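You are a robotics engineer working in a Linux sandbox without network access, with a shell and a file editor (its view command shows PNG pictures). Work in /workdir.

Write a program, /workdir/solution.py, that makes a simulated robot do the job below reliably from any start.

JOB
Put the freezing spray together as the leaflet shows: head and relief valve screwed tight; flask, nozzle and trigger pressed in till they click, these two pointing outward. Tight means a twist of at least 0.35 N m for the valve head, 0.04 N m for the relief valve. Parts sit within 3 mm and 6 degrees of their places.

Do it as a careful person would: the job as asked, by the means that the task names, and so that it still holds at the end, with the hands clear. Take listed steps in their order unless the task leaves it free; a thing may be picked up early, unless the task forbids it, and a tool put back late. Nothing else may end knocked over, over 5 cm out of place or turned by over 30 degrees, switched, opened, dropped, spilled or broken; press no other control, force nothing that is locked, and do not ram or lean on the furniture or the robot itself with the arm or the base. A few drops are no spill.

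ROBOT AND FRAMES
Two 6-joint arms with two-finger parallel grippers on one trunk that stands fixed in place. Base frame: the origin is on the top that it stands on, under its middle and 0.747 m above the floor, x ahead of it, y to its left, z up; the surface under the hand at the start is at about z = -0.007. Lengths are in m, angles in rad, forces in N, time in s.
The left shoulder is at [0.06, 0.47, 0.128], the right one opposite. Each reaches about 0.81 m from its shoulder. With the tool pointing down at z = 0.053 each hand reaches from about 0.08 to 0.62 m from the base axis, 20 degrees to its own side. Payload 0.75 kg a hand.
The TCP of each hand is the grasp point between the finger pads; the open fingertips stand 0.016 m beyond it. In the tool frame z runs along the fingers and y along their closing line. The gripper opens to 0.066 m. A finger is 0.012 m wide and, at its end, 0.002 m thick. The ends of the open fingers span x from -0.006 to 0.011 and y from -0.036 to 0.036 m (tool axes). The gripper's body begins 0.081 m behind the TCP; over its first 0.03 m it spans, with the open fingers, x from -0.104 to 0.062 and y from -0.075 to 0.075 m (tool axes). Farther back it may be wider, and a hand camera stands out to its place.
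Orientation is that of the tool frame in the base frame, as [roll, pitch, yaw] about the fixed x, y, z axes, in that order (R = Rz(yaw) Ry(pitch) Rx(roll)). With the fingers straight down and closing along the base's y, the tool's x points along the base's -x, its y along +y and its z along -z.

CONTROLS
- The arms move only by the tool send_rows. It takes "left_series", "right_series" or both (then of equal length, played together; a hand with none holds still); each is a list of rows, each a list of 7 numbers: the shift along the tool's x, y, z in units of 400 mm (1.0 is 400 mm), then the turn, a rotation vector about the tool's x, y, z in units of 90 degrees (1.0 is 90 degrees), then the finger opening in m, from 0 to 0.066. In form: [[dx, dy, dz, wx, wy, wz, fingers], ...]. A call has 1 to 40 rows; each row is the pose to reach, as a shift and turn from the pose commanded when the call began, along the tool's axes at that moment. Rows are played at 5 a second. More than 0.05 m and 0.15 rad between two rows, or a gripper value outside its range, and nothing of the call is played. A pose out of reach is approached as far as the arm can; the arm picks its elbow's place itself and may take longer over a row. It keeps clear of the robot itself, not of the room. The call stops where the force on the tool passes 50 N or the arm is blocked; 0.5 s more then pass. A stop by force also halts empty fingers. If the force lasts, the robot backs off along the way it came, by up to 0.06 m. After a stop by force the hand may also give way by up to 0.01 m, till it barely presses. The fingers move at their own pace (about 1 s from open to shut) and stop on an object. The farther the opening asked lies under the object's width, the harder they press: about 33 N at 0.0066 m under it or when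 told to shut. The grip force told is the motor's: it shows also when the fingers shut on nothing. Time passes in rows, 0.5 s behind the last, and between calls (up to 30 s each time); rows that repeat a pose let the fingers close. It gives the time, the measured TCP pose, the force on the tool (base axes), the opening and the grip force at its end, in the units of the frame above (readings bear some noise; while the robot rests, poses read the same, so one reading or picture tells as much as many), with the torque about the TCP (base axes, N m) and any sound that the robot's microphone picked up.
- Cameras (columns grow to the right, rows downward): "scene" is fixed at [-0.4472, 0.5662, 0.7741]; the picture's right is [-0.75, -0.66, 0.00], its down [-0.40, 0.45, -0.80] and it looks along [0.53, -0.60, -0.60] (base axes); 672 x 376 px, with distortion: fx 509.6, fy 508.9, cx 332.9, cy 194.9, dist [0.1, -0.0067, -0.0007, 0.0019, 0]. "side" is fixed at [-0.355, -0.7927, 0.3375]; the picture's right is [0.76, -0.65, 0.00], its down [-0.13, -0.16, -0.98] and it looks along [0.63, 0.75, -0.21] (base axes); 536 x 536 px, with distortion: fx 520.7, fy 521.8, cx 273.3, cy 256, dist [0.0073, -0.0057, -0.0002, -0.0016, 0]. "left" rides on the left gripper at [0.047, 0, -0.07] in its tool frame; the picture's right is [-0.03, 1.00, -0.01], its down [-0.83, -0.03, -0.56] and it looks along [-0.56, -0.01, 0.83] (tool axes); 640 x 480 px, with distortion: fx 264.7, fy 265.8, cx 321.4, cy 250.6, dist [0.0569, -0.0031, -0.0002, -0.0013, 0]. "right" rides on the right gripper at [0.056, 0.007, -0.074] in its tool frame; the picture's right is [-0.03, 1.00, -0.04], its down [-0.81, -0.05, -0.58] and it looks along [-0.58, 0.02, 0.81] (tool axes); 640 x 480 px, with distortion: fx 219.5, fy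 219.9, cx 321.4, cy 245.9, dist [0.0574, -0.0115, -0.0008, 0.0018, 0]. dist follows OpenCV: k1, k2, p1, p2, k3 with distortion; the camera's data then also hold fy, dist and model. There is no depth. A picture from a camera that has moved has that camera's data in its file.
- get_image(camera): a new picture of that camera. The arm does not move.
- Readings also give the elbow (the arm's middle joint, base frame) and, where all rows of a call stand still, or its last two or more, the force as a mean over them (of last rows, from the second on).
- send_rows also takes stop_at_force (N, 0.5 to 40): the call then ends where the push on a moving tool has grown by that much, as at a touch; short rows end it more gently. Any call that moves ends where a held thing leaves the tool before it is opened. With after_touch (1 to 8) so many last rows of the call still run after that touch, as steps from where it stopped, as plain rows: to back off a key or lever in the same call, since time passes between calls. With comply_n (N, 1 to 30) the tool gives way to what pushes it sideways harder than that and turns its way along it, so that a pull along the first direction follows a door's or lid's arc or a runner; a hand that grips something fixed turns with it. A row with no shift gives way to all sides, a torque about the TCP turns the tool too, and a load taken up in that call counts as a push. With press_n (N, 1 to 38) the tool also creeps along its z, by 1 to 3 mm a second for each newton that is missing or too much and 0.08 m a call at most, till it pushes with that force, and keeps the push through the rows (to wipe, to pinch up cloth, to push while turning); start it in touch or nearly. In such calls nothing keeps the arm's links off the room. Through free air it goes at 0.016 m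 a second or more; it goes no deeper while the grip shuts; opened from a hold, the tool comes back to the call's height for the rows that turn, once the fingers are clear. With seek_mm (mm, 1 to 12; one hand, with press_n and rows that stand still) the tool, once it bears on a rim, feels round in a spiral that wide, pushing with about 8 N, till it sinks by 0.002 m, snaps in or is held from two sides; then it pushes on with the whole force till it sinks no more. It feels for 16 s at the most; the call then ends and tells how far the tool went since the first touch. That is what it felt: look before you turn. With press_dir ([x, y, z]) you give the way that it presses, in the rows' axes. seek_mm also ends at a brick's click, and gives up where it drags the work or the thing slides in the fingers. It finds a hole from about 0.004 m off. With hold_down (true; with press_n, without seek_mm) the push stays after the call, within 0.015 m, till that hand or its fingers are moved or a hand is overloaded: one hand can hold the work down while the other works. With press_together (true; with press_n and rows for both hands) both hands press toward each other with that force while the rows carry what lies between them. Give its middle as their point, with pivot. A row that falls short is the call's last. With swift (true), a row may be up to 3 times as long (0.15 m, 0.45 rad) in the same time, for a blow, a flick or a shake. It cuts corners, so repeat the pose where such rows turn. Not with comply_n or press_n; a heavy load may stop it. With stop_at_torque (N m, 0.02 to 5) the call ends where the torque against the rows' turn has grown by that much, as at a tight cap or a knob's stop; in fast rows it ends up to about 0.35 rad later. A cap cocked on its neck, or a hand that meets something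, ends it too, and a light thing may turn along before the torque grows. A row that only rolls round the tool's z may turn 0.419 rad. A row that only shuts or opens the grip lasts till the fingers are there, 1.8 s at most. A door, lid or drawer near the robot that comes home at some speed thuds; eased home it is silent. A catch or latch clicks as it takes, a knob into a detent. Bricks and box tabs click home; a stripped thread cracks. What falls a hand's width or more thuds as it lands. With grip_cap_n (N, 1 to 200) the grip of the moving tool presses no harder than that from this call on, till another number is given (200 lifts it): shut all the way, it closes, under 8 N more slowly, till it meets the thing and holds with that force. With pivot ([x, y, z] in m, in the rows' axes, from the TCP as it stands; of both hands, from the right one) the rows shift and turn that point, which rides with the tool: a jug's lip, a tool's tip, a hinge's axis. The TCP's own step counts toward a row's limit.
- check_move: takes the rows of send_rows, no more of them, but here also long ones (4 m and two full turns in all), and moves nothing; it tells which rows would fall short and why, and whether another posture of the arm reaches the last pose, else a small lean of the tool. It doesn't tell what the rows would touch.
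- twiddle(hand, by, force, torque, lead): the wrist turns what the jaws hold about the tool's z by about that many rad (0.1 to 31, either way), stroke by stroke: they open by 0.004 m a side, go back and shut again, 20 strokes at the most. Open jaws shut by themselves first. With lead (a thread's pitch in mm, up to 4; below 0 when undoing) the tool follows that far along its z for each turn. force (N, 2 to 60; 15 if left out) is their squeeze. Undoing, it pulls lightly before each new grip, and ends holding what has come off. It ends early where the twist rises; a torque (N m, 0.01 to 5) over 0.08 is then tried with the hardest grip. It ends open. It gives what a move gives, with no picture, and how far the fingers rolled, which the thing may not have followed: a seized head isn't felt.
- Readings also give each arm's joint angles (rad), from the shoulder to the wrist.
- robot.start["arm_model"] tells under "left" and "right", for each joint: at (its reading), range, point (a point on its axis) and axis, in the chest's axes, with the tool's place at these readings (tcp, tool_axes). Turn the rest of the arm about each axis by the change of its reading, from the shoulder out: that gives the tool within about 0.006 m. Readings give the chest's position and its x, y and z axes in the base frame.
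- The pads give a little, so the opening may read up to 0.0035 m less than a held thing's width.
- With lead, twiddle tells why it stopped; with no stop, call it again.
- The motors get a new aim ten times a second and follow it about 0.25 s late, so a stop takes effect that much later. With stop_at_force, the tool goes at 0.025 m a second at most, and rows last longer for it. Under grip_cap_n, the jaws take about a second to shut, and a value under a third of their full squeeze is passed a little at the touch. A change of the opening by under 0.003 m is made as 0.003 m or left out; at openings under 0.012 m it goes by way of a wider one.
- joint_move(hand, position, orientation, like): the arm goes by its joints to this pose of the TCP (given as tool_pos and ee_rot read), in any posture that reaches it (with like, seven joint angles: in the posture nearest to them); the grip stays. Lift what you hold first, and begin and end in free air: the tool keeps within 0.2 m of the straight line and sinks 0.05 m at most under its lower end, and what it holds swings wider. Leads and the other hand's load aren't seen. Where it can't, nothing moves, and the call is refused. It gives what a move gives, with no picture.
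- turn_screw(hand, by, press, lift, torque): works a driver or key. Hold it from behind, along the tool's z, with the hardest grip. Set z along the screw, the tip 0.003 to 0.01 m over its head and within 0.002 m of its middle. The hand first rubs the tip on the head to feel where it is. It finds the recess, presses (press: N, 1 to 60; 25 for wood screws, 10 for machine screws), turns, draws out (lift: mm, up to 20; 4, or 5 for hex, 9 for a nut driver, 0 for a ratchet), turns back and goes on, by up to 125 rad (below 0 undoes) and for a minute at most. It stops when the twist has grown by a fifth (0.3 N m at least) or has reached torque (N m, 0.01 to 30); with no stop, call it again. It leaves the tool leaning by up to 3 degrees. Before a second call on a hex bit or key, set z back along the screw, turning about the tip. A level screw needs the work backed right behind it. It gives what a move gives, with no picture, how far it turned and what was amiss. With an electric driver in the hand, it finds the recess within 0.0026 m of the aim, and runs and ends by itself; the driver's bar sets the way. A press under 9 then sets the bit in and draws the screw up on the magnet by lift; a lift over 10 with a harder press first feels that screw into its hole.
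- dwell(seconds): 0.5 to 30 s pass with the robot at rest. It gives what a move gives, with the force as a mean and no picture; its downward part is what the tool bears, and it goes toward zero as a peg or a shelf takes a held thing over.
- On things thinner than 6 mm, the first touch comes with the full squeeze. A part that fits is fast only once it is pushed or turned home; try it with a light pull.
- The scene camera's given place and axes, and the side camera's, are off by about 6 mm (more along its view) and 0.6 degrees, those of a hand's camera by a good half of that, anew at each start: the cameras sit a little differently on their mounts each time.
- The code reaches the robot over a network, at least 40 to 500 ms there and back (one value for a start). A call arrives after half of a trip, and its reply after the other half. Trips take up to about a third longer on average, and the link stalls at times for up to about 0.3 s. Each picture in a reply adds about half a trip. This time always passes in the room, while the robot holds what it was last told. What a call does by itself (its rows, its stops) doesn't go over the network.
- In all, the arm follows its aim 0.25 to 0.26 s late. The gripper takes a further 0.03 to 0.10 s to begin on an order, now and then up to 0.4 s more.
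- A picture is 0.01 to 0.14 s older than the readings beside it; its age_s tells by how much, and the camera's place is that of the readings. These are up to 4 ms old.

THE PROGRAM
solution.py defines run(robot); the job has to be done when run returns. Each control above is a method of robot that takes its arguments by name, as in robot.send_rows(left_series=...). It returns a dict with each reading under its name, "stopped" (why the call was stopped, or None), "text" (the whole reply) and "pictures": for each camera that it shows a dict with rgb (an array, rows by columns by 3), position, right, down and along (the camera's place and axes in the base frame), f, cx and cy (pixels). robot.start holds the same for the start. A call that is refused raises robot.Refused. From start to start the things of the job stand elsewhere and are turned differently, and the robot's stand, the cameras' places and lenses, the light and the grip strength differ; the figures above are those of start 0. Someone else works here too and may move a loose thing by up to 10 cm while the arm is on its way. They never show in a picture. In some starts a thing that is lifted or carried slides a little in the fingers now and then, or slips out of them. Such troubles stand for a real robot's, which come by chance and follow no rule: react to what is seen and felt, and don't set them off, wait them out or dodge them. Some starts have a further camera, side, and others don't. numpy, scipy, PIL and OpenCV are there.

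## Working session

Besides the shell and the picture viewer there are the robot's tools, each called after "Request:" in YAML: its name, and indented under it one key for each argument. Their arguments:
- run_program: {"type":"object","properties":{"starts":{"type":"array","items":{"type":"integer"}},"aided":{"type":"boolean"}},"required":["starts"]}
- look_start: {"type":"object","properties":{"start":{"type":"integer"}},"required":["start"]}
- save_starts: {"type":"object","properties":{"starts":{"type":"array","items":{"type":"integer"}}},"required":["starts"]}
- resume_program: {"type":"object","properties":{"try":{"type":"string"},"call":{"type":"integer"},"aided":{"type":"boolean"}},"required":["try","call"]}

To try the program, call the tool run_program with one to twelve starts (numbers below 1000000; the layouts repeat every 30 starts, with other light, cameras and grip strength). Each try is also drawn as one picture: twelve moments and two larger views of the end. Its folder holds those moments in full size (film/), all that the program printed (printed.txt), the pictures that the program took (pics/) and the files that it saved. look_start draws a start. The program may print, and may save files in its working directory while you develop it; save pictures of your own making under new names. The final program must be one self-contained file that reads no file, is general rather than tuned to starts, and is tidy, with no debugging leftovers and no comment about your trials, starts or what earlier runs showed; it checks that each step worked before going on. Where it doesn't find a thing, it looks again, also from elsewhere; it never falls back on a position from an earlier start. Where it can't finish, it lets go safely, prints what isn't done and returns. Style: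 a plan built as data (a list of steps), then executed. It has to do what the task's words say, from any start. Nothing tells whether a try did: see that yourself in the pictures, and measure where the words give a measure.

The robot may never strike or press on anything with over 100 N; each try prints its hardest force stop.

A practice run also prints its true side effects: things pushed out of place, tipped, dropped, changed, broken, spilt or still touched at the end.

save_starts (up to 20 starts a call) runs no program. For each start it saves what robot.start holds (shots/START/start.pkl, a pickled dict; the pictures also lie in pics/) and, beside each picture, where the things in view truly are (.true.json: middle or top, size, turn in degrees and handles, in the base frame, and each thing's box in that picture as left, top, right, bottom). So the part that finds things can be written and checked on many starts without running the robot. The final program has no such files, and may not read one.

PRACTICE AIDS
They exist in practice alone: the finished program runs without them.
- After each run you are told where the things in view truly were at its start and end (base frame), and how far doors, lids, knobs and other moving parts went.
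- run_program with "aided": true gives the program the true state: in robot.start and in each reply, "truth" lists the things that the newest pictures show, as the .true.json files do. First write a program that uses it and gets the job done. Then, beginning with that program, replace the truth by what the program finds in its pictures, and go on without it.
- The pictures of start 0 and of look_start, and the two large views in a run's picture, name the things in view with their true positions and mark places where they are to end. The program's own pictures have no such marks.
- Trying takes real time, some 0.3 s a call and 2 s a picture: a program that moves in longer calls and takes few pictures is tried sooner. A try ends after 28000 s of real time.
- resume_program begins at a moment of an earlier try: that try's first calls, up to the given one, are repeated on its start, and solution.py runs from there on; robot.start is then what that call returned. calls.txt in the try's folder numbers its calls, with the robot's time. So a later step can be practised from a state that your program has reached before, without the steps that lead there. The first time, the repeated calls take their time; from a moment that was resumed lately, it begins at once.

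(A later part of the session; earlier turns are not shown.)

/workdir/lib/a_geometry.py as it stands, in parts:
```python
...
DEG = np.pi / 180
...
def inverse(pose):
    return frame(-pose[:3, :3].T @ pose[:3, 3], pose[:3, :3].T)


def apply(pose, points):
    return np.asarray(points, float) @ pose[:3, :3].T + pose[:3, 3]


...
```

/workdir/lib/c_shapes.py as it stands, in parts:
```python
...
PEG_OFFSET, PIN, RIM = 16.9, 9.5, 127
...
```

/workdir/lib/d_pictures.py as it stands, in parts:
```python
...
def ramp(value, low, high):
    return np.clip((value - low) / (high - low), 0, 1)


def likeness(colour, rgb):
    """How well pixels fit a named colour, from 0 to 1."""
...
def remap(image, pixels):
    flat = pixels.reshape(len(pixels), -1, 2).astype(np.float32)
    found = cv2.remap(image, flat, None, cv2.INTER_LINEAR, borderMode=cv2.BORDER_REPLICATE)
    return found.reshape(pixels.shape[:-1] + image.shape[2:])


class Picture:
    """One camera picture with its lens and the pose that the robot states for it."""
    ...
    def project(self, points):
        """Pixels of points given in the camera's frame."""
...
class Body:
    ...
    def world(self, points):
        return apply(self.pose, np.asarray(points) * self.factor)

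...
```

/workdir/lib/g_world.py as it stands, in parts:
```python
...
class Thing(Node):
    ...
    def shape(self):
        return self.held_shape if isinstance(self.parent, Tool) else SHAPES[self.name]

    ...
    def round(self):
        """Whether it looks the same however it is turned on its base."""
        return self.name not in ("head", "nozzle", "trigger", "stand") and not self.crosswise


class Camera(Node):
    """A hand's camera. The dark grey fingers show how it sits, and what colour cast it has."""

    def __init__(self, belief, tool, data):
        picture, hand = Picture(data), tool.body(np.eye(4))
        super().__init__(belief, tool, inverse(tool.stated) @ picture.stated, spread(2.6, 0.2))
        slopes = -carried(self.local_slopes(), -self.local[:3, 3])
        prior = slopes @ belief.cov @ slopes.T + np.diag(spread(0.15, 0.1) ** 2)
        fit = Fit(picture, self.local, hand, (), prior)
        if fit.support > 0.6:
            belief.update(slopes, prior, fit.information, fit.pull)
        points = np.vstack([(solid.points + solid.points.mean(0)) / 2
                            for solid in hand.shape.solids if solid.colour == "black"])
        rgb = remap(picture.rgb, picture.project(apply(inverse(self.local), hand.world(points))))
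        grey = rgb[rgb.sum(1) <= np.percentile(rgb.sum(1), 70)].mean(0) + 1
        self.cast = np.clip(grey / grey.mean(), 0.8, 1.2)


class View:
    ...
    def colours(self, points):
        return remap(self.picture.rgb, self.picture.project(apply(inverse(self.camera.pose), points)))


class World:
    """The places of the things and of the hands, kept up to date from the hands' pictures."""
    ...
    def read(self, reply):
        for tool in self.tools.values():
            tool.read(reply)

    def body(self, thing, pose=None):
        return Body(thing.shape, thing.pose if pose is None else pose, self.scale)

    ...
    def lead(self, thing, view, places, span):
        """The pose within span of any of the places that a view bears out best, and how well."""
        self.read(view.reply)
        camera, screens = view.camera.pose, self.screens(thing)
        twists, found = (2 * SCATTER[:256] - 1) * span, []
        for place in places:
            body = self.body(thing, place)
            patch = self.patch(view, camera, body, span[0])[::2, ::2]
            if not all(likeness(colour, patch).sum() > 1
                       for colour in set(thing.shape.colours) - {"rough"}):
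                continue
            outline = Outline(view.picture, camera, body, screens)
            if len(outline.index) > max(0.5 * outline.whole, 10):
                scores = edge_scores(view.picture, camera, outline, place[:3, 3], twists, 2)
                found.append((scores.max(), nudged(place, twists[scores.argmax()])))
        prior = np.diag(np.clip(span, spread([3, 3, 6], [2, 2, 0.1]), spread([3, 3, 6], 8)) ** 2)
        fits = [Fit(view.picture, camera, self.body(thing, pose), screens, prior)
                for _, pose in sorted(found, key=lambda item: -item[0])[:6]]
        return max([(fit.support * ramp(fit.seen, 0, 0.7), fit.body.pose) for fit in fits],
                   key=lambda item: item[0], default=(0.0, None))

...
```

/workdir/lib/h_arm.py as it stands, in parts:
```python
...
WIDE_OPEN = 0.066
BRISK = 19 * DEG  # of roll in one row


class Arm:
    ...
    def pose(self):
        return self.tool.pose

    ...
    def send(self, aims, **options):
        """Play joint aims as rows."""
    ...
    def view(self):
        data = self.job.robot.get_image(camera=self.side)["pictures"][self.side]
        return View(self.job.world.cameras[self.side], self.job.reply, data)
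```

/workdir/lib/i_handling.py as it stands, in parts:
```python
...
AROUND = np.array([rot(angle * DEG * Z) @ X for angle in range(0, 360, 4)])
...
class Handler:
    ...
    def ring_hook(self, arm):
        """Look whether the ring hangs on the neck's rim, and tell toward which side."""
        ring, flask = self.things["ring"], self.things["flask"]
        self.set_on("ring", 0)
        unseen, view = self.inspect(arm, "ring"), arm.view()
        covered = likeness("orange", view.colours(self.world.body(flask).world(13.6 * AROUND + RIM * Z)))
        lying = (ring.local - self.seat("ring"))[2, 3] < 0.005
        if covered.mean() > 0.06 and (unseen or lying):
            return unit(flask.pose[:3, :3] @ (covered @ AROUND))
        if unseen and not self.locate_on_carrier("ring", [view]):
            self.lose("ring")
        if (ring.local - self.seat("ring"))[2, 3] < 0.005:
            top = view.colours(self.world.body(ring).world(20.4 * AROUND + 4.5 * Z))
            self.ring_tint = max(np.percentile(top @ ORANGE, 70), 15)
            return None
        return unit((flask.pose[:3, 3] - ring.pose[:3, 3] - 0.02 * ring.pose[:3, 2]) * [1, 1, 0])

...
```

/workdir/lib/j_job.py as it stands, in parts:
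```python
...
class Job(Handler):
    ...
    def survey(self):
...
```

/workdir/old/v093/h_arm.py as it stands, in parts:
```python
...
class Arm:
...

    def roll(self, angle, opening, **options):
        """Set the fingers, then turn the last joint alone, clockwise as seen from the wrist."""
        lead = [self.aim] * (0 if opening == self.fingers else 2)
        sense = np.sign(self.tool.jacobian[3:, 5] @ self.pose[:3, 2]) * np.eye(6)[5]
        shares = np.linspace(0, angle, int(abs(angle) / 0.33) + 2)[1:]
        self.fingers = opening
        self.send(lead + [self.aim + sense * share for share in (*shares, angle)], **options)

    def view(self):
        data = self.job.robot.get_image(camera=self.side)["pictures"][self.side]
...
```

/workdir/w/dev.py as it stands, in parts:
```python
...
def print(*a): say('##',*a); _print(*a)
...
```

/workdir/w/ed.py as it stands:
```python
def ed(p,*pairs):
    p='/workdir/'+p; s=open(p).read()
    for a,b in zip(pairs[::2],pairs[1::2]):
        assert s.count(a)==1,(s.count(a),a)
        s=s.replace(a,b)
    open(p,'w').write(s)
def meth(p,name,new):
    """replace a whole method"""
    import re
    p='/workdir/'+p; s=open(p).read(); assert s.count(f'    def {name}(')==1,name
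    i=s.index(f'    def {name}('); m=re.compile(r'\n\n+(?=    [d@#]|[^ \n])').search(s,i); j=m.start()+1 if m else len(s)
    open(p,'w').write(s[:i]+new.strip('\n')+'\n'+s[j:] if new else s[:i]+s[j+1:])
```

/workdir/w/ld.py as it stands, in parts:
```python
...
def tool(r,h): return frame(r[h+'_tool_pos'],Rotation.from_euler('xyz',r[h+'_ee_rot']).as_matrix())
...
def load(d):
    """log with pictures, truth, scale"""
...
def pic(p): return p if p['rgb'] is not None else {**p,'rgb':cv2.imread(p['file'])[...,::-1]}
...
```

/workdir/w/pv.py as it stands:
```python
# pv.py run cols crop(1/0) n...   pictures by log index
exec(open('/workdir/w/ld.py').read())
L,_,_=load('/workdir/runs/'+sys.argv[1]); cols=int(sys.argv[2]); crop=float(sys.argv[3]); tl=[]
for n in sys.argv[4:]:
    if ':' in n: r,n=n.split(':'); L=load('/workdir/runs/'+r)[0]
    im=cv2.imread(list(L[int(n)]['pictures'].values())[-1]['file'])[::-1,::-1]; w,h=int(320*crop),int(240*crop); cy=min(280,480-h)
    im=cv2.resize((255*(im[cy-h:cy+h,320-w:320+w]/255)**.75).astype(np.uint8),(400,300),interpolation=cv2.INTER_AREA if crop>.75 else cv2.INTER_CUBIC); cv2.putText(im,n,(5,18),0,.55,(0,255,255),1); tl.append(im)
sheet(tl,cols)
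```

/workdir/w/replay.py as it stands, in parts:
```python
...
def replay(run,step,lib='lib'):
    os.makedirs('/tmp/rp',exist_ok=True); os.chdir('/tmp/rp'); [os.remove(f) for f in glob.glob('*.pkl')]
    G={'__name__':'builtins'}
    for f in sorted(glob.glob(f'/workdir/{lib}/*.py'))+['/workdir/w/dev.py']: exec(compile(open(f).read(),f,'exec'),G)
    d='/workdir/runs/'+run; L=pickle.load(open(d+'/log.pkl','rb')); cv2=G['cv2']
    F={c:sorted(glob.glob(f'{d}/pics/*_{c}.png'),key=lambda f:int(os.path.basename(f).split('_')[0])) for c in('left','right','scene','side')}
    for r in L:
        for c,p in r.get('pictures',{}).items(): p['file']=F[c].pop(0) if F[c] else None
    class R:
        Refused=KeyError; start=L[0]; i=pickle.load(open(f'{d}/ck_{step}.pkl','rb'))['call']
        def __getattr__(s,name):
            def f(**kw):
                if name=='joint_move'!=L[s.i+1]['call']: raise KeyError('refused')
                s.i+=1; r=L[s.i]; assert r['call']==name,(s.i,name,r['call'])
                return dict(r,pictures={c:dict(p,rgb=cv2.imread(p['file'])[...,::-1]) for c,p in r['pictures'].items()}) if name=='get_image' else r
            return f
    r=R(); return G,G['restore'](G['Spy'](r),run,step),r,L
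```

```bash
cd /workdir && cat lib/d_pictures.py lib/f_fitting.py; sed -n 1,60p lib/c_shapes.py
```

```text
# ---------------------------------------------------------------- pictures

ORANGE = np.array([0.85, -1, 0.15])  # weighs a colour's channels so that grey and blue give little


def ramp(value, low, high):
    return np.clip((value - low) / (high - low), 0, 1)


def likeness(colour, rgb):
    """How well pixels fit a named colour, from 0 to 1."""
    r, g, b = np.moveaxis(np.log(rgb + 8), -1, 0)
    light = ramp(rgb.max(-1), 35, 70)
    return {
        "black": lambda: ramp(rgb.max(-1), 125, 85),
        "blue": lambda: ramp(b - r, 0.3, 0.55),
        "red": lambda: ramp(r - g, 0.3, 0.55),
        "orange": lambda: ramp(r - g, 0.18, 0.33) * ramp(r - b, 0.4, 0.65),
        "green": lambda: ramp(g - r, 0.15, 0.35),
        "brass": lambda: ramp(g - b, 0.15, 0.36) * ramp(r - g, 0.55, 0.38),
        "steel": lambda: light,
        "mirror": lambda: light,
        "white": lambda: light,
    }[colour]()


def remap(image, pixels):
    flat = pixels.reshape(len(pixels), -1, 2).astype(np.float32)
    found = cv2.remap(image, flat, None, cv2.INTER_LINEAR, borderMode=cv2.BORDER_REPLICATE)
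    return found.reshape(pixels.shape[:-1] + image.shape[2:])


class Picture:
    """One camera picture with its lens and the pose that the robot states for it."""

    def __init__(self, data, cast=1.0):
        self.rgb = cv2.GaussianBlur(np.divide(data["rgb"], cast, dtype=np.float32), (0, 0), 0.7)
        self.size = np.array(self.rgb.shape[1::-1])
        axes = np.array([data["right"], data["down"], data["along"]]).T
        self.stated = frame(data["position"], Rotation.from_matrix(axes).as_matrix())
        self.focal = np.array([data["f"], data.get("fy", data["f"])])
        self.centre = np.array([data["cx"], data["cy"]])
        self.dist = data.get("dist", np.zeros(5))

    def project(self, points):
        """Pixels of points given in the camera's frame."""
        k1, k2, p1, p2, k3 = self.dist
        x, y = np.moveaxis(points[..., :2] / np.maximum(points[..., 2:], 1e-4), -1, 0)
        r2 = np.minimum(x * x + y * y, 3.5)
        radial = 1 + r2 * (k1 + r2 * (k2 + r2 * k3))
        xy, xx, yy = (np.clip(v, -3.5, 3.5) for v in (x * y, x * x, y * y))
        bent = np.stack([x * radial + 2 * p1 * xy + p2 * (r2 + 2 * xx),
                         y * radial + 2 * p2 * xy + p1 * (r2 + 2 * yy)], -1)
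        return bent * self.focal + self.centre

    def contains(self, pixels, margin=4):
        return np.all((pixels > margin) & (pixels < self.size - 1 - margin), axis=-1)

    @cached_property
    def edges(self):
        """How clear an edge each pixel lies on, for each of eight directions."""
        gx, gy = (cv2.transform(cv2.Sobel(self.rgb, -1, i, 1 - i, scale=1 / 8), np.eye(3) - 0.13)
                  for i in (1, 0))
        xx, xy, yy = (np.einsum("ijk,ijk->ij", u, v) for u, v in ((gx, gx), (gx, gy), (gy, gy)))
        angle = np.arange(8, dtype=np.float32)[:, None, None] * (np.pi / 4)
        slope = np.sqrt(abs((xx + yy) / 2 + (xx - yy) / 2 * np.cos(angle) + xy * np.sin(angle)))
        slope = np.maximum(slope - 1.5 * np.roll(slope, 4, 0), 0)
        return (255 * slope ** 2 / (slope ** 2 + 9)).astype(np.uint8)

    @lru_cache(maxsize=8)
    def edge_maps(self, colour):
        """The edges beside this colour with their directions stacked, in ever halved sizes."""
        near = cv2.dilate(likeness(colour, self.rgb), np.ones((5, 5)))
        maps = [np.vstack(self.edges * near).astype(np.uint8)]
        for _ in range(4):
            maps.append(cv2.pyrDown(cv2.dilate(maps[-1], np.ones((3, 3))) // 2 + maps[-1] // 2))
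        return maps

    def edge_offsets(self, pixels, normals, reach):
        """How far along each normal the nearest clear edge lies, and its strength."""
        along = np.arange(-reach - 1, reach + 1.01, 0.5)
        across = normals[:, ::-1] * [1, -1]
        grid = (pixels[:, None, None] + normals[:, None, None] * along[:, None, None]
                + across[:, None, None] * np.array([-1.2, 0, 1.2])[:, None])
        profile = remap(self.rgb, grid).mean(2)
        change = profile[:, 2:] - profile[:, :-2]
        slope = norm(change - 0.4 * change.mean(-1, keepdims=True))
        left, mid, right = slope[:, :-2], slope[:, 1:-1], slope[:, 2:]
        merit = mid * (mid >= left) * (mid > right) * np.exp(-(along[2:-2] / reach) ** 2)
        best = merit.argmax(1)
        left, mid, right, merit = (v[np.arange(len(best)), best] for v in (left, mid, right, merit))
        fine = 0.25 * (right - left) / np.maximum(2 * mid - left - right, 1e-6)
        return along[2:-2][best] + np.clip(fine, -0.25, 0.25), mid * (merit > 0)


class Body:
    """A shape at a pose and a size."""

    def __init__(self, shape, pose, scale=1.0):
        self.shape, self.pose, self.scale = shape, pose, scale
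        self.factor = scale * MM * shape.stretch

    def local(self, points):
        return (points - self.pose[:3, 3]) @ self.pose[:3, :3] / self.factor

    def world(self, points):
        return apply(self.pose, np.asarray(points) * self.factor)

    def blocks(self, points, ends):
        return self.shape.blocks(self.local(points), self.local(ends))


class Outline:
    """The edge samples of a body that a camera at some pose would see."""

    def __init__(self, picture, camera, body, screens=()):
        eye, view = camera[:3, 3], inverse(camera)
        points, steps, out, kind, owner = body.shape.edges(body.local(eye))
        colour = body.shape.colours[owner]
        index = np.flatnonzero((kind != HIDDEN) & (colour != "rough"))
        lifted = body.world(points + 0.25 * out)
        index = index[~body.blocks(lifted[index], eye)]
        self.whole = len(index)
        seen = apply(view, lifted[index])
        index = index[picture.contains(picture.project(seen)) & (seen[:, 2] > 0.01)]
        for screen in screens:
            index = index[~screen.blocks(body.world(points[index] + out[index]), eye)]
            index = index[~screen.blocks(lifted[index], eye)]
        self.index, self.kind, self.colour = index, kind[index], colour[index]
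        self.points = body.world(points[index])
        self.pixels = picture.project(apply(view, self.points))
        ahead, outside = (picture.project(apply(view, body.world(points[index] + 0.1 * v[index])))
                          - self.pixels for v in (steps, out))
        self.lengths = 10 * norm(ahead)
        self.weights = np.minimum(self.lengths, 8) * np.where(self.colour == "mirror", 0.4, 1)
        self.normals = unit(ahead)[:, ::-1] * [1, -1]
        self.normals *= np.where(dot(self.normals, outside) < 0, -1, 1)[:, None]
        moved = picture.project(apply(view, self.points[:, None] + 1e-5 * np.eye(3)))
        self.pull = dot(moved - self.pixels[:, None], self.normals[:, None]) / 1e-5

    def slopes(self, pose):
        """Pixels along the normals for each unit of a twist of the samples about this pose."""
        return np.c_[self.pull, np.cross(self.points - pose[:3, 3], self.pull)]


# ---------------------------------------------------------------- finding a shape in a picture

SCATTER = qmc.Sobol(6, seed=1).random(512)
SCATTER_NORMAL = ndtri(0.005 + 0.99 * SCATTER)


def edge_scores(picture, camera, outline, pivot, twists, level, count=90):
    """How well the outline lies on edges of its colour, for each of many twists about pivot."""
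    share = np.cumsum(outline.weights) / outline.weights.sum()
    chosen = np.searchsorted(share, (np.arange(count) + 0.5) / count)
    turns = camera[:3, :3].T @ Rotation.from_rotvec(twists[:, 3:]).as_matrix()
    points = ((outline.points[chosen] - pivot) @ turns.transpose(0, 2, 1)
              + apply(inverse(camera), pivot + twists[:, :3])[:, None])
    pixels = picture.project(points)
    inside = picture.contains(pixels)
    direction = np.round(bearing(outline.normals[chosen].T) / np.pi * 8) % 8
    pixels[..., 1] += direction * picture.size[1]
    scores = np.zeros(inside.shape)
    for colour in set(outline.colour[chosen]):
        mine = outline.colour[chosen] == colour
        scores[:, mine] = remap(picture.edge_maps(colour)[level], pixels[:, mine] / 2 ** level)
    return (scores * inside).mean(1) / 255


class Fit:
    """Where a picture shows a body, as a twist from where it is expected with some covariance."""

    def __init__(self, picture, camera, body, screens, prior, breadth=1.3):
        self.picture, self.camera, self.body = picture, camera, body
        self.screens, self.prior = screens, prior
        self.twist = np.zeros(6)
        self.support = self.seen = self.length = 0.0
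        if self.hunt(breadth):
            self.polish()

    @classmethod
    def best(cls, *setting):
        """The best of a wide search and, unless that is beyond doubt, of narrower ones."""
        fits = []
        for breadth in (1.3, 0.45, 0):
            fits.append(cls(*setting, breadth))
            if not 0.1 < fits[0].support < 0.85:
                break
        return max(fits, key=lambda fit: fit.support - 0.003 * fit.surprise ** 2)

    @property
    def pose(self):
        return nudged(self.body.pose, self.twist)

    def outline(self):
        body = Body(self.body.shape, self.pose, self.body.scale)
        outline = Outline(self.picture, self.camera, body, self.screens)
        self.seen, self.length = len(outline.index) / max(outline.whole, 1), outline.lengths.sum()
        return outline if len(outline.index) >= 10 and self.length > 30 else None

    def hunt(self, breadth):
        """Try many twists within so many standard deviations, and narrow them down on the best."""
        outline = self.outline()
        if not outline:
            return False
        root = np.linalg.cholesky(self.prior)
        slopes = outline.slopes(self.pose) @ root * np.sqrt(2 / len(outline.index))
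        _, sway, ways = np.linalg.svd(slopes, full_matrices=False)
        width, place = sway[0] * breadth, np.zeros(6)
        while width > 1:
            tries = SCATTER_NORMAL * np.minimum(width / (sway + 1e-9), breadth) @ ways
            level = int(np.clip(np.log2(width) - 0.3, 0, 4))
            scores = edge_scores(self.picture, self.camera, outline, self.pose[:3, 3],
                                 tries @ root.T, level)
            scores *= np.exp(-0.004 * norm(place + tries) ** 2)
            order = np.argsort(-scores)[:8]
            close = norm((tries[order] - tries[order[0]]) @ ways.T * sway) < 1.5 * width
            place = place + tries[order[close]].mean(0)
            self.twist, width = root @ place, width * 0.65
            outline = self.outline()
            if not outline:
                return False
        return True

    def polish(self):
        """Pull the outline onto the nearest edges, and count how much of it they bear out."""
        for reach in (5, 3.5, 2.5, 2, 2):
            outline = self.outline()
            if not outline:
                return
            offsets, strength = self.picture.edge_offsets(outline.pixels, outline.normals, reach)
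            trust = ramp(strength, 1.5, 4) * self.colouring(outline, offsets)
            weights = (trust * np.minimum(1, outline.lengths / 5) * (3 / reach) ** 2
                       / (1 + (2.5 * offsets / reach) ** 2) ** 2)
            slopes = outline.slopes(self.pose)
            self.information = slopes.T @ (slopes * weights[:, None])
            self.pull = slopes.T @ (weights * offsets) + self.information @ self.twist
            self.twist = self.prior @ np.linalg.solve(np.eye(6) + self.information @ self.prior,
                                                      self.pull)
        self.support = np.average(trust * ramp(abs(offsets), 1.6, 0.8), weights=outline.weights)

    def colouring(self, outline, offsets):
        """How well the pixels just inside the edges fit the body's colours."""
        depths = offsets[:, None] - np.array([1, 2, 3])
        rgb = remap(self.picture.rgb,
                    outline.pixels[:, None] + outline.normals[:, None] * depths[..., None])
        fits = np.zeros(len(offsets))
        for colour in set(outline.colour):
            mine = outline.colour == colour
            fits[mine] = likeness(colour, rgb[mine]).max(1)
        return fits

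    @property
    def surprise(self):
        return np.sqrt(self.twist @ np.linalg.solve(self.prior, self.twist))


# ---------------------------------------------------------------- the things (mm)
# Each has its origin at the foot of its axis. Solids called "rough" only hide and hinder.

PEG_OFFSET, PIN, RIM = 16.9, 9.5, 127
RESTS = {"ring": (-74.7, -31, 15.9), "valve": (-5, -35, 8), "tube": (-50.3, 40, 11.85),
         "nozzle": (55.3, -35.1, 30), "trigger": (55.3, 40, 58)}


def peg(colour, x):
    return Lathe(colour, [(0, 36.5), (6.35, 36.5), (6.35, 39.2), (3.35, 39.2), (3.35, 47.3),
                          (1.9, 48.75), (0, 48.75)], (x, 0, 0))


SHAPES = {
    "foot": Shape(
        Lathe("black", [(0, 0), (49.45, 0), (49.45, 4.6), (30.6, 8), (30.6, 25.9), (24.2, 25.9),
                        (24.2, 8), (0, 8)], creases=(4, 5))),
    "flask": Shape(
        Lathe("mirror", [(0, 0), (22.4, 0), (23.9, 2.3), (23.9, 102), (0, 104)]),
        Lathe("steel", [(0, 103.5), (23.9, 103.5), (22.8, 104.9), (16.85, 104.9),
                        (16.85, 125.2), (14.2, 127), (13, 127), (11.8, 125.8), (11.8, 105),
                        (0, 105)], creases=(7,))),
    "sleeve": Shape(
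        Lathe("blue", [(24.6, 0), (27.65, 0), (27.65, 75), (24.6, 75)], creases=(2, 3),
              hollow=True)),
    "ring": Shape(
        Lathe("orange", [(17.45, 0), (23.3, 0), (23.3, 4.5), (17.45, 4.5)], hollow=True)),
    "tube": Shape(
        Lathe("brass", [(0, 0), (3, 0), (3, 92.7), (15.1, 92.7), (15.1, 95.2), (6.4, 95.2),
                        (6.4, 105), (0, 105)], creases=(6,))),
    "head": Shape(
        Lathe("black", [(0, 0), (25.5, 0), (25.8, 36.5), (0, 36.5)], creases=(2,)),
        peg("brass", PEG_OFFSET), peg("red", -PEG_OFFSET),
        Lathe("steel", [(0, 36.5), (2.9, 36.5), (2.9, 43.1), (1.9, 44.1), (0, 44.1)])),
    "valve": Shape(
        Lathe("rough", [(0, 0), (6.45, 0), (6.45, 12.8), (8.8, 12.8), (8.8, 26.9), (0, 26.9)]),
        rod("green", 7.4, 27.2, 30.8)),
    "nozzle": Shape(
        rod("brass", 6.8, 0, 20.8), rod("brass", 2.7, 19.8, 30.4),
        Lathe("brass", [(0, 2), (2.7, 2), (2.7, 48.1), (4.7, 48.1), (4.7, 56.8), (1.5, 64.3),
                        (0, 64.3)], (0, 0, 32.4), X)),
    "trigger": Shape(
        rod("red", 6.9, 0, 22),
        prism("red", [(2, 13.7), (20.2, 13.7), (20.9, 21.2), (2, 21.2)], 11.3),
        prism("red", [(17.2, 13.7), (20.9, 21.2), (25.9, 15.5), (38.5, -50), (33.7, -50)], 11.3)),
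    "stand": Shape(
        box("white", (-110, 110), (-65, 65), (0, 8)),
        rod("white", 15.9, 7, 104.3, (-50.3, 40, 0)),
        rod("white", 6, 7, 30, (55.3, -35.1, 0)), rod("white", 6, 7, 58, (55.3, 40, 0)),
        box("white", (92.7, 98.2), (-43.2, -27), (7, 59.8)),
        *(box("white", (x - 3.8, x + 3.8), (-56.8, -7.6), (7, 15.9)) for x in (-86.8, -62.6))),
}
OVAL_RINGS = [Shape(*SHAPES["ring"].solids, stretch=(1 + 0.8 * share, 1 - share, 1))
              for share in (0.1, 0.15, 0.2, 0.25)]

# The stretch by which a part is taken once it has fallen over: its middle, its line, its width.
SIDE_HOLDS = {"flask": ((0, 0, 80), Z, 47.8), "sleeve": ((0, 0, 55), Z, 55.3),
              "tube": ((0, 0, 101.5), Z, 12.8), "head": ((0, 0, 22), Z, 51.2),
```

```bash
cd /workdir && export OMP_NUM_THREADS=1 OPENBLAS_NUM_THREADS=1 && cat > w/sv.py <<'E'
# replay the survey, showing the leads for one thing
import sys; sys.path.insert(0,'/workdir/w')
from replay import *
G,j,r,L=replay(sys.argv[1],0,'old/v094' if len(sys.argv)<4 else sys.argv[3]); np=G['np']; name=sys.argv[2]; W=G['World']; l0=W.lead; o0=W.observe
def lead(s,t,v,*a):
    x=l0(s,t,v,*a)
    if t.name==name: print('lead',v.n,v.camera.parent.side,round(x[0],2),None if x[1] is None else (x[1][:3,3]*1000).round())
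    return x
def obs(s,t,v,*a):
    x=o0(s,t,v,*a)
    if t.name==name and x: print('   obs',v.n,round(x,2),(t.pose[:3,3]*1000).round())
    return x
W.lead=lead; W.observe=obs
try: j.survey()
except Exception as e: print(repr(e))
E
python w/sv.py 094_start252 ring
```

```text
lead 6 left 0.08 [ 94. 318.   5.]
lead 8 left 0.07 [ 81. 327.   5.]
lead 10 left 0.89 [ 95. -77.   5.]
lead 12 left 0.95 [ 95. -91.   5.]
lead 15 right 0.21 [ 243. -123.    5.]
lead 17 right 0.37 [ 95. -77.   5.]
lead 19 right 0.21 [ 94. -80.   5.]
lead 21 right 0.14 [434. -56.   5.]
   obs 12 0.45 [ 95. -90.   8.]
   obs 17 -0.12 [ 95. -90.   8.]
   obs 19 -0.29 [ 95. -90.   8.]
   obs 21 -0.48 [ 95. -90.   8.]
   obs 12 0.45 [ 95. -87.   8.]
   obs 17 -0.12 [ 95. -87.   8.]
   obs 19 -0.29 [ 95. -87.   8.]
   obs 21 -0.47 [ 95. -87.   8.]
lead 24 left 0.0 [ 94. 325.   5.]
lead 26 left 0.0 [ 77. 330.   5.]
lead 28 left 0.04 [377. 242.   5.]
lead 30 left 0.01 [104. -27.   5.]
lead 32 left 0.0 [ 94. 330.   5.]
lead 35 right 0.03 [ 243. -223.    5.]
lead 37 right 0.11 [ 241. -182.    5.]
lead 39 right 0.12 [ 230. -181.    5.]
lead 41 right 0.27 [ 259. -157.    5.]
lead 43 right 0.35 [101. -83.   5.]
Setback('not found: ring')
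```

```bash
cd /workdir && export OMP_NUM_THREADS=1 OPENBLAS_NUM_THREADS=1 && python w/pv.py 094_start252 3 1 10 12 17 19 21 43
```

```text
(no output)
```

View /workdir/w/a.png

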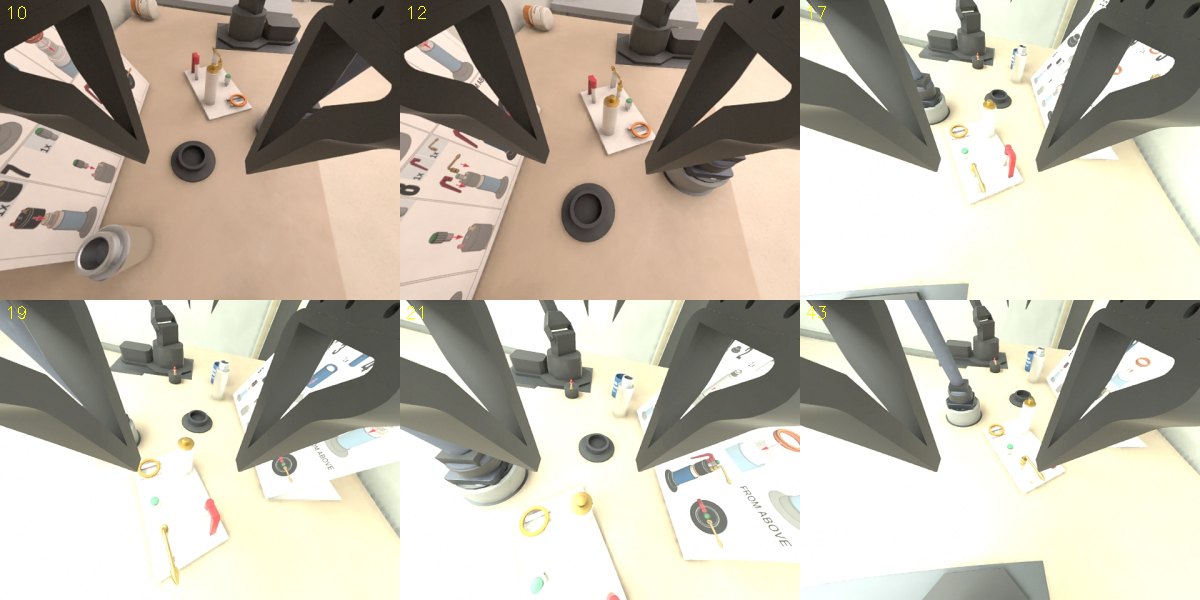

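```bash
cd /workdir && export OMP_NUM_THREADS=1 OPENBLAS_NUM_THREADS=1 && cat w/ld.py && python - <<'E'
exec(open('/workdir/w/ld.py').read())
L,_,_=load('/workdir/runs/094_start252')
im=cv2.imread(list(L[21]['pictures'].values())[-1]['file'])[::-1,::-1]
x,y=int((535-400)*1.6),int((520-300)*1.6)
print(im[y-30:y-12,x,::-1].tolist()); print(im[y+10:y+30,x,::-1].tolist()); print(im[y,x-32:x-15,::-1].tolist())
c=cv2.resize(im[y-70:y+125,x-70:x+190],None,fx=3,fy=3,interpolation=cv2.INTER_CUBIC); cv2.imwrite('/workdir/w/a.png',c)
FI=pickle.load(open('/workdir/runs/094_start252/fits.pkl','rb')); print({f['side']:f['cast'] for f in FI})
# brightness of the start pictures in all runs
import glob
S={}
for f in glob.glob('/workdir/runs/*/pics/000_[lr]*.png')+glob.glob('/workdir/shots/*/pics/*_[lr]*.png'):
    k=(f.split('/')[3].split('start')[-1],f.split('_')[-1][0])
    if k not in S:
        a=cv2.imread(f)[20:150,200:440]; S[k]=(int(np.median(a[...,1])),int(np.median(a[...,0])),round((a[...,2]>250).mean(),2))
print(len(S)); T=sorted(S.items(),key=lambda kv:kv[1]); print(T[:10]); print(T[-24:])
E
```

```text
import glob,pickle,sys,os,time
PIXEL_SHIFT=float(os.environ.get('PS',0))
for _f in sorted(glob.glob('/workdir/lib/*.py')): exec(compile(open(_f).read(),_f,'exec'))
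np.set_printoptions(precision=2,suppress=True,linewidth=200)
def tool(r,h): return frame(r[h+'_tool_pos'],Rotation.from_euler('xyz',r[h+'_ee_rot']).as_matrix())
def canvas(pic,s=2): return cv2.resize((255*(pic.rgb[...,::-1]/255)**.7).astype(np.uint8),None,fx=s,fy=s,interpolation=cv2.INTER_CUBIC)
def dots(im,px,col=(0,255,255),s=2):
    for u in px: cv2.circle(im,tuple(int(v) for v in np.round(((u+.5)*s-.5)*8)),5,col,-1,cv2.LINE_AA,3)
NAMES=dict(foot='spray foot',flask='spray flask',sleeve='insulating sleeve',ring='seal ring',tube='dip tube',head='valve head',valve='relief valve',nozzle='spray nozzle',trigger='spray trigger',stand='spray parts stand')
def tpose(T,n,k):
    t=T[NAMES[n]]; R=rot(Z*(t.get('yaw',0)+(180 if n=='trigger' else 0))*DEG)
    z=t['foot_top_z'][0] if 'foot_top_z' in t else t['top_z']-.0045*k
    return frame(np.r_[t['centre'][:2],z+(.05*k if n=='trigger' else 0)]+R@X*k*dict(nozzle=-.0285,trigger=-.0155).get(n,0),R)
def tile(fit,label='',S=240):
    o=fit.outline()
    if o is None: return np.zeros((S,S,3),np.uint8)
    lo,hi=o.pixels.min(0),o.pixels.max(0); c=(lo+hi)/2; s=S*.8/(hi-lo).max()
    im=cv2.warpAffine((255*(fit.picture.rgb[...,::-1].clip(0,255)/255)**.8).astype(np.uint8),np.array([[s,0,S/2-s*c[0]],[0,s,S/2-s*c[1]]]),(S,S),flags=cv2.INTER_CUBIC)
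    for u in o.pixels: cv2.circle(im,tuple(int(v) for v in ((u-c)*s+S/2)*8),6,(255,255,0),-1,cv2.LINE_AA,3)
    im=im[::-1,::-1].copy(); cv2.putText(im,f'{label} {fit.support:.2f} s{fit.seen:.1f}',(2,12),0,.42,(0,0,0),3); cv2.putText(im,f'{label} {fit.support:.2f} s{fit.seen:.1f}',(2,12),0,.42,(0,255,255),1); return im
def sheet(tl,cols=8,out='/workdir/w/a.png'):
    tl=list(tl)
    while len(tl)%cols: tl.append(0*tl[0])
    cv2.imwrite(out,np.vstack([np.hstack(tl[i:i+cols]) for i in range(0,len(tl),cols)]))
def load(d):
    """log with pictures, truth, scale"""
    L=pickle.load(open(d+'/log.pkl','rb')); T={}; F={c:sorted(glob.glob(f'{d}/pics/*_{c}.png'),key=lambda f:int(os.path.basename(f).split('_')[0])) for c in('left','right','scene','side')}
    if len(F['left']+F['right'])>sum(c in('left','right') for r in L for c in r.get('pictures',{})): print('picture count differs')
    for i,r in enumerate(L):
        for t in r.get('truth',[]): T.setdefault(t['name'],t)
        for c,p in r.get('pictures',{}).items():
            if p['rgb'] is None: p['file']=F[c].pop(0) if F[c] else None
    return L,T,(T['spray parts stand']['size'][0]/.22 if T else None)
def pic(p): return p if p['rgb'] is not None else {**p,'rgb':cv2.imread(p['file'])[...,::-1]}
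def views_of(w,L,first=1,last=None):
    out=[]; rep=L[0]
    for i,r in enumerate(L[:last]):
        if 'time' in r: rep=r; continue
        for h,c in r['pictures'].items():
            if h in w.tools and i>=first: v=View(w.cameras[h],rep,pic(c)); v.n=i; v.tool=w.tools[h]; out.append(v)
    return out
def world_of(L):
    w=World(dict(L[0],pictures={c:pic(p) for c,p in L[0]['pictures'].items()}))
    return w
def refits(d,want=lambda r:True):
    L,_,_=load(d); P={}
    for r in pickle.load(open(d+'/fits.pkl','rb')):
        r['name']=r['bodies'][0][0]
        if not want(r): continue
        if r['n'] not in P: P={r['n']:Picture(pic(L[r['n']]['pictures'][r['side']]),r['cast'])}
        B=[Body(SHAPES[k] if k in SHAPES else SQUASHED[k[:-1]] if str(k)[-1]=='*' else TRUNK_SHAPE if k=='trunk' else gripper_shape(k),p,s) for k,p,s in r['bodies']]
        yield r,Fit(P[r['n']],r['camera'],B[0],B[1:],r['prior'])
[[255, 254, 235], [255, 255, 233], [255, 255, 230], [253, 254, 229], [253, 254, 236], [255, 255, 245], [255, 255, 242], [255, 255, 218], [249, 249, 157], [253, 253, 125], [255, 253, 114], [255, 252, 120], [251, 215, 105], [200, 154, 81], [186, 154, 113], [168, 157, 133], [166, 164, 147], [159, 158, 143]]
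[[255, 255, 255], [255, 255, 255], [255, 255, 254], [255, 255, 254], [254, 254, 254], [255, 254, 254], [255, 255, 250], [255, 255, 231], [254, 255, 186], [251, 252, 142], [255, 254, 124], [255, 255, 118], [255, 254, 117], [255, 250, 121], [233, 219, 113], [255, 248, 183], [255, 255, 232], [255, 255, 249], [255, 255, 255], [254, 254, 254]]
[[255, 255, 254], [253, 253, 253], [255, 254, 255], [255, 255, 255], [255, 255, 255], [255, 255, 254], [255, 255, 239], [255, 255, 209], [250, 248, 156], [251, 251, 127], [255, 254, 118], [255, 253, 119], [255, 246, 128], [222, 176, 89], [138, 96, 43], [215, 192, 161], [228, 220, 199]]
{}
196
[(('23', 'r'), (88, 69, np.float64(0.0))), (('141', 'l'), (90, 62, np.float64(0.0))), (('19', 'l'), (93, 66, np.float64(0.0))), (('51', 'l'), (94, 80, np.float64(0.0))), (('129', 'r'), (96, 76, np.float64(0.0))), (('129', 'l'), (99, 86, np.float64(0.0))), (('23', 'l'), (100, 81, np.float64(0.0))), (('214', 'l'), (102, 78, np.float64(0.0))), (('120', 'r'), (102, 90, np.float64(0.0))), (('47', 'l'), (102, 91, np.float64(0.0)))]
[(('212', 'l'), (172, 126, np.float64(0.0))), (('138', 'r'), (172, 133, np.float64(0.0))), (('18', 'r'), (173, 119, np.float64(0.0))), (('247', 'r'), (173, 145, np.float64(0.0))), (('125', 'l'), (173, 152, np.float64(0.0))), (('197', 'l'), (174, 133, np.float64(0.0))), (('161', 'l'), (176, 137, np.float64(0.0))), (('13', 'r'), (176, 140, np.float64(0.0))), (('9', 'l'), (177, 151, np.float64(0.0))), (('5', 'l'), (179, 147, np.float64(0.0))), (('255', 'l'), (181, 131, np.float64(0.0))), (('13', 'l'), (183, 152, np.float64(0.0))), (('26', 'r'), (185, 166, np.float64(0.0))), (('18', 'l'), (188, 116, np.float64(0.0))), (('173', 'l'), (188, 150, np.float64(0.01))), (('20', 'l'), (190, 166, np.float64(0.0))), (('28', 'l'), (190, 167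, np.float64(0.0))), (('173', 'r'), (192, 144, np.float64(0.01))), (('7', 'l'), (194, 176, np.float64(0.0))), (('138', 'l'), (196, 147, np.float64(0.0))), (('25', 'l'), (200, 191, np.float64(0.0))), (('255', 'r'), (201, 135, np.float64(0.0))), (('247', 'l'), (205, 187, np.float64(0.0))), (('252', 'r'), (255, 227, np.float64(0.97)))]
```

View /workdir/w/a.png

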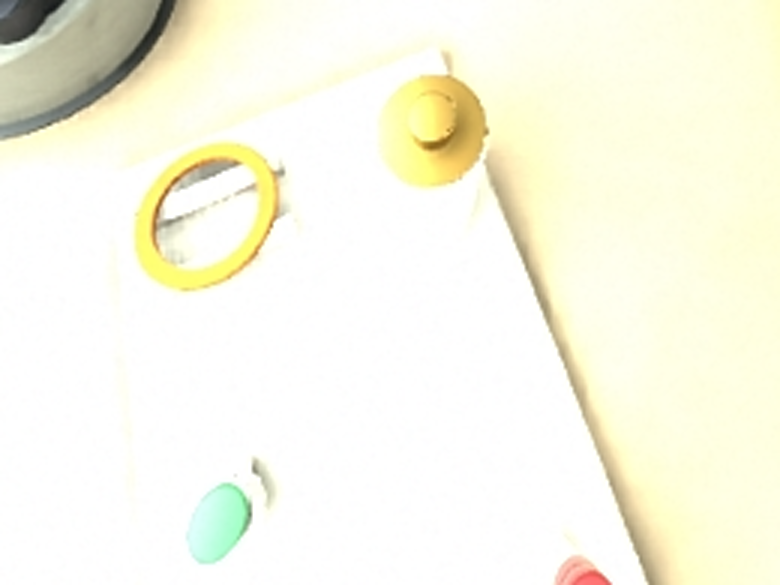

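```bash
cd /workdir && export OMP_NUM_THREADS=1 OPENBLAS_NUM_THREADS=1 && grep -n "likeness" lib/*.py && python - <<'E'
import sys; sys.path.insert(0,'w')
from ed import *
s=open('lib/d_pictures.py').read(); i=s.index('def likeness'); j=s.index('def remap'); open('lib/d_pictures.py','w').write(s[:i]+s[j:])
ed('lib/d_pictures.py','''        self.size = np.array(self.rgb.shape[1::-1])
''','''        self.full = 255 / np.float32(cast)
        self.size = np.array(self.rgb.shape[1::-1])
''','''    @cached_property
    def edges(self):
        """How clear''','''    def likeness(self, colour, rgb):
        """How well pixels fit a named colour, from 0 to 1. A full channel may stand for more."""
        r, g, b = np.moveaxis(np.log(rgb + 8), -1, 0)
        more_r, more_g, more_b = np.moveaxis(0.32 * ramp(rgb / self.full, 0.94, 0.98), -1, 0)
        light = ramp(rgb.max(-1), 35, 70)
        return {
            "black": lambda: ramp(rgb.max(-1), 125, 85),
            "blue": lambda: ramp(b + more_b - r, 0.3, 0.55),
            "red": lambda: ramp(r + more_r - g, 0.3, 0.55),
            "orange": lambda: ramp(r + more_r - g, 0.18, 0.33) * ramp(r - b, 0.4, 0.65),
            "green": lambda: ramp(g + more_g / 2 - r, 0.15, 0.35),
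            "brass": lambda: ramp(g - b, 0.15, 0.36) * ramp(r - g, 0.55, 0.38),
            "steel": lambda: light,
            "mirror": lambda: light,
            "white": lambda: light,
        }[colour]()

    @cached_property
    def edges(self):
        """How clear''','cv2.dilate(likeness(','cv2.dilate(self.likeness(')
ed('lib/f_fitting.py','= likeness(','= self.picture.likeness(')
ed('lib/g_world.py','all(likeness(','all(view.picture.likeness(')
ed('lib/i_handling.py','''        covered = likeness("orange", view.colours(self.world.body(flask).world(13.6 * AROUND + RIM * Z)))
''','''        rim = view.colours(self.world.body(flask).world(13.6 * AROUND + RIM * Z))
        covered = view.picture.likeness("orange", rim)
''')
# the slow turn is dropped again
meth('lib/h_arm.py','roll','''
    def roll(self, angle, opening, **options):
        """Set the fingers, then turn the last joint alone, clockwise as seen from the wrist."""
        lead = [self.aim] * (0 if opening == self.fingers else 2)
        sense = np.sign(self.tool.jacobian[3:, 5] @ self.pose[:3, 2]) * np.eye(6)[5]
        shares = np.linspace(0, angle, int(abs(angle) / 0.33) + 2)[1:]
        self.fingers = opening
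        self.send(lead + [self.aim + sense * share for share in (*shares, angle)], **options)
''')
ed('lib/h_arm.py','BRISK = 19 * DEG  # of roll in one row\n','')
E
cp old/v093/j_job.py lib/j_job.py; diff old/v093/j_job.py old/v094/j_job.py | grep -c '^[<>]'; python w/sv.py 094_start252 ring lib | grep -v "lead" | head; grep -E "^search|fit" /tmp/rp/log.txt | cut -c1-120 | head -30
python - <<'E'
exec(open('/workdir/w/ld.py').read())
S={}
for d in sorted(glob.glob('/workdir/runs/09*')+glob.glob('/workdir/runs/08*')):
    try: L,_,_=load(d); st=dict(L[0],pictures={c:pic(p) for c,p in L[0]['pictures'].items() if c in('left','right')})
    except Exception: continue
    if len(st['pictures'])<2 or (d.split('start')[-1],'l') in S: continue
    w=World(st)
    for side,c in w.cameras.items():
        P=Picture(st['pictures'][side]); hand=w.tools[side].body(np.eye(4))
        points=np.vstack([(s.points+s.points.mean(0))/2 for s in hand.shape.solids if s.colour=='black']); rgb=remap(P.rgb,P.project(apply(inverse(c.local),hand.world(points))))
        S[d.split('start')[-1],side[0]]=int(rgb[rgb.sum(1)<=np.percentile(rgb.sum(1),70)].mean())
T=sorted(S.items(),key=lambda kv:kv[1]); print([v for k,v in T]); print(T[-6:])
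E
```

```text
lib/d_pictures.py:12:def likeness(colour, rgb):
lib/d_pictures.py:75:        near = cv2.dilate(likeness(colour, self.rgb), np.ones((5, 5)))
lib/f_fitting.py:107:            fits[mine] = likeness(colour, rgb[mine]).max(1)
lib/g_world.py:151:            if not all(likeness(colour, patch).sum() > 1
lib/i_handling.py:514:        covered = likeness("orange", view.colours(self.world.body(flask).world(13.6 * AROUND + RIM * Z)))
14
   obs 19 0.45 [ 93. -84.   8.]
   obs 17 0.44 [ 95. -88.   8.]
   obs 21 0.43 [ 95. -87.  10.]
   obs 12 0.45 [ 95. -87.  10.]
search foot 8 True [196.3  92.7  -5. ] 0 <foot [0.199, 0.099, 0.012] y-107.0 t0 z[-0.001, 0.024]>
search ring 8 True [ 95.2 -87.4  10. ] 0 <ring [0.098, -0.08, 0.016] yNone tNone z0.018>
search valve 8 True [ 125.6 -161.     2.4] 0 <valve [0.128, -0.153, 0.022] y-55.0 t0 z[0.007, 0.036]>
search stand 8 True [ 162.  -141.8   -5. ] -64 <stand [0.16, -0.134, 0.049] y-64.0 t0 z[-0.001, 0.099]>
search head 8 True [ 97.9 331.3  -5. ] -82 <head [0.102, 0.333, 0.023] y-82.0 t0 z[-0.001, 0.046]>
search tube 8 True [175.1 -80.3   6.2] -64 <tube [0.174, -0.074, 0.061] y-160.0 t0 z[0.011, 0.111]>
search nozzle 8 True [ 154.  -202.5   23.7] -64 <nozzle [0.165, -0.221, 0.046] y-64.0 t0 z[0.028, 0.063]>
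search trigger 8 True [ 218.7 -170.1   51.1] -65 <trigger [0.225, -0.179, 0.041] y116.0 t0 z[0.007, 0.076]>
search sleeve 8 True [272.8 369.2  -5. ] 0 <sleeve [0.277, 0.368, 0.035] y-81.0 t0 z[-0.001, 0.071]>
search flask 8 True [266.5 254.   -5. ] 0 <flask [0.27, 0.254, 0.06] y-131.0 t0 z[-0.001, 0.121]>
[13, 16, 17, 18, 18, 18, 18, 18, 19, 19, 19, 19, 19, 19, 19, 19, 19, 20, 20, 20, 20, 20, 20, 20, 20, 21, 21, 21, 21, 21, 21, 21, 21, 21, 21, 22, 22, 22, 22, 23, 23, 23, 23, 24, 24, 24, 24, 25, 25, 25, 25, 25, 25, 25, 25, 25, 25, 25, 26, 26, 26, 26, 27, 27, 27, 27, 28, 28, 28, 29, 29, 29, 29, 29, 30, 31, 31, 31, 32, 32, 36, 61]
[(('255', 'r'), 31), (('258', 'l'), 31), (('157', 'r'), 32), (('258', 'r'), 32), (('173', 'l'), 36), (('252', 'r'), 61)]
```

```bash
cd /workdir && export OMP_NUM_THREADS=1 OPENBLAS_NUM_THREADS=1 && python - <<'E'
import sys; sys.path.insert(0,'w')
from ed import *
ed('lib/g_world.py','''        self.cast = np.clip(grey / grey.mean(), 0.8, 1.2)
''','''        exposure = grey.mean() / np.clip(grey.mean(), 15, 38)
        self.cast = exposure * np.clip(grey / grey.mean(), 0.8, 1.2)
''',"The dark grey fingers show how it sits, and what colour cast it has.","The dark grey fingers show how it sits, its exposure and its colour cast.")
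E
python w/sv.py 094_start252 ring lib | grep -v "lead" | head -5; grep -E "^search" /tmp/rp/log.txt | cut -c1-50 | tr '\n' ' '; echo
grep -E "^(bulge|offset)|fit [0-9]+. head" runs/093_start247/log.txt | grep -B1 "^bulge" | grep -v "^--" | awk '/fit/{n=$2} /^bulge/{printf "%s:%s%s%s ",n,$2,$3,$4}'; python w/rt2.py 093_start247 | tail -14 | cut -c1-600
```

```text
   obs 19 0.45 [ 93. -84.   8.]
   obs 17 0.44 [ 95. -88.   8.]
   obs 21 0.43 [ 95. -87.  10.]
   obs 12 0.45 [ 95. -87.  10.]
search foot 8 True [196.3  92.7  -5. ] 0 <foot [0. search ring 8 True [ 95.2 -87.4  10. ] 0 <ring [0. search valve 8 True [ 125.6 -161.     2.4] 0 <valv search stand 8 True [ 162.  -141.8   -5. ] -64 <st search head 8 True [ 97.9 331.3  -5. ] -82 <head [ search tube 8 True [175.1 -80.3   6.2] -64 <tube [ search nozzle 8 True [ 154.  -202.5   23.7] -64 <n search trigger 8 True [ 218.7 -170.1   51.1] -65 < search sleeve 8 True [272.8 369.2  -5. ] 0 <sleeve search flask 8 True [266.5 254.   -5. ] 0 <flask [ 
519l:0.80(3.6,-52, 521l:0.00(3.6,-52, 523l:0.00(3.6,-52, 525l:2.31(3.6,-52, 645l:0.41(2.2,-177, 647l:1.16(2.2,-177, 649l:0.00(2.2,-177, 651l:0.00(2.2,-177, 680l:0.23(2.4,159, 682l:1.52(2.3,173, 684l:0.00(2.2,-177, 686l:0.00(2.2,-177, 715l:0.00(2.6,119, 717l:1.40(2.6,119, 719l:0.00(2.6,116, 722l:0.00(2.6,116, 748l:0.00(4.0,94, 751l:1.94(4.0,88, 774l:0.00(4.0,99, 776l:1.95(4.6,97, 806l:0.00(4.4,102, 808l:1.98(4.4,102, 837l:0.00(4.2,90, 839l:1.96(4.2,90, 863l:0.00(4.3,89, 865l:1.79(4.3,89, 867l:0.85(4.3,89, 895l:0.00(4.2,94, 897l:1.78(4.2,94, 899l:0.96(4.2,94, 926l:0.00(4.3,102, 928l:1.79(4.3,102, 930l:0.95(4.3,102, 953l:0.00(4.3,101, 955l:1.71(4.3,101, 957l:1.06(4.3,101, 988l:0.00(4.3,89, 990l:1.68(4.3,89, 992l:1.19(4.3,89, 1015l:0.00(4.3,88, 1017l:1.60(4.3,88, 1019l:1.25(4.4,89, 1052l:0.00(4.4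,87, 1054l:1.60(4.4,87, 1056l:1.26(4.4,87, 1082l:0.00(3.2,76, 1085l:1.11(3.2,76, 1087l:2.32(3.2,76, 247 1:26@-1 75:3@-6 10:42@-2 -> 44@-3 n 6 T -11 26
247 -4:42@-4 32:33@-2 6:39@-3 -> 35@-2 n 3 T -10 49
247 -2:46@-3 52:46@-1 8:44@-2 -> 44@-2 n 6 T -11 45
247 2:37@-3 77:45@-2 12:44@-2 -> 43@-2 n 11 T -8 37
247 -3:46@-3 34:43@-2 7:42@-3 -> 41@-3 n 4 T -9 44
247 -2:43@-3 53:42@-3 10:41@-3 -> 41@-2 n 8 T -10 28
247 3:43@-1 65:41@-3 2:42@-1 -> 42@-2 n 1 T -10 59
247 -3:43@-1 33:41@-2 7:43@-1 -> 44@-2 n 5 T -12 46
247 0:43@-2 54:44@-1 9:44@-2 -> 43@-2 n 10 T -10 39
247 2:44@-3 66:43@-2 3:43@-2 -> 43@-2 n 2 T -9 60
247 -1:45@-2 36:43@-2 10:43@-2 -> 44@-2 n 8 T -10 41
247 5:44@-2 48:43@-2 3:30@-3 -> 30@-3 n 2 T -10 31
247 2:23@-4 76:37@-2 11:26@-3 -> 28@0 n 7 T -11 26
{'name': 'seal ring', 'centre': [0.251, 0.001, 0.101], 'corners': [[0.234, 0.014, 0.1], [0.238, -0.016, 0.1], [0.268, -0.011, 0.099], [0.266, 0.015, 0.099]], 'top_z': 0.103} [0.252, -0.002, 0.06]
```

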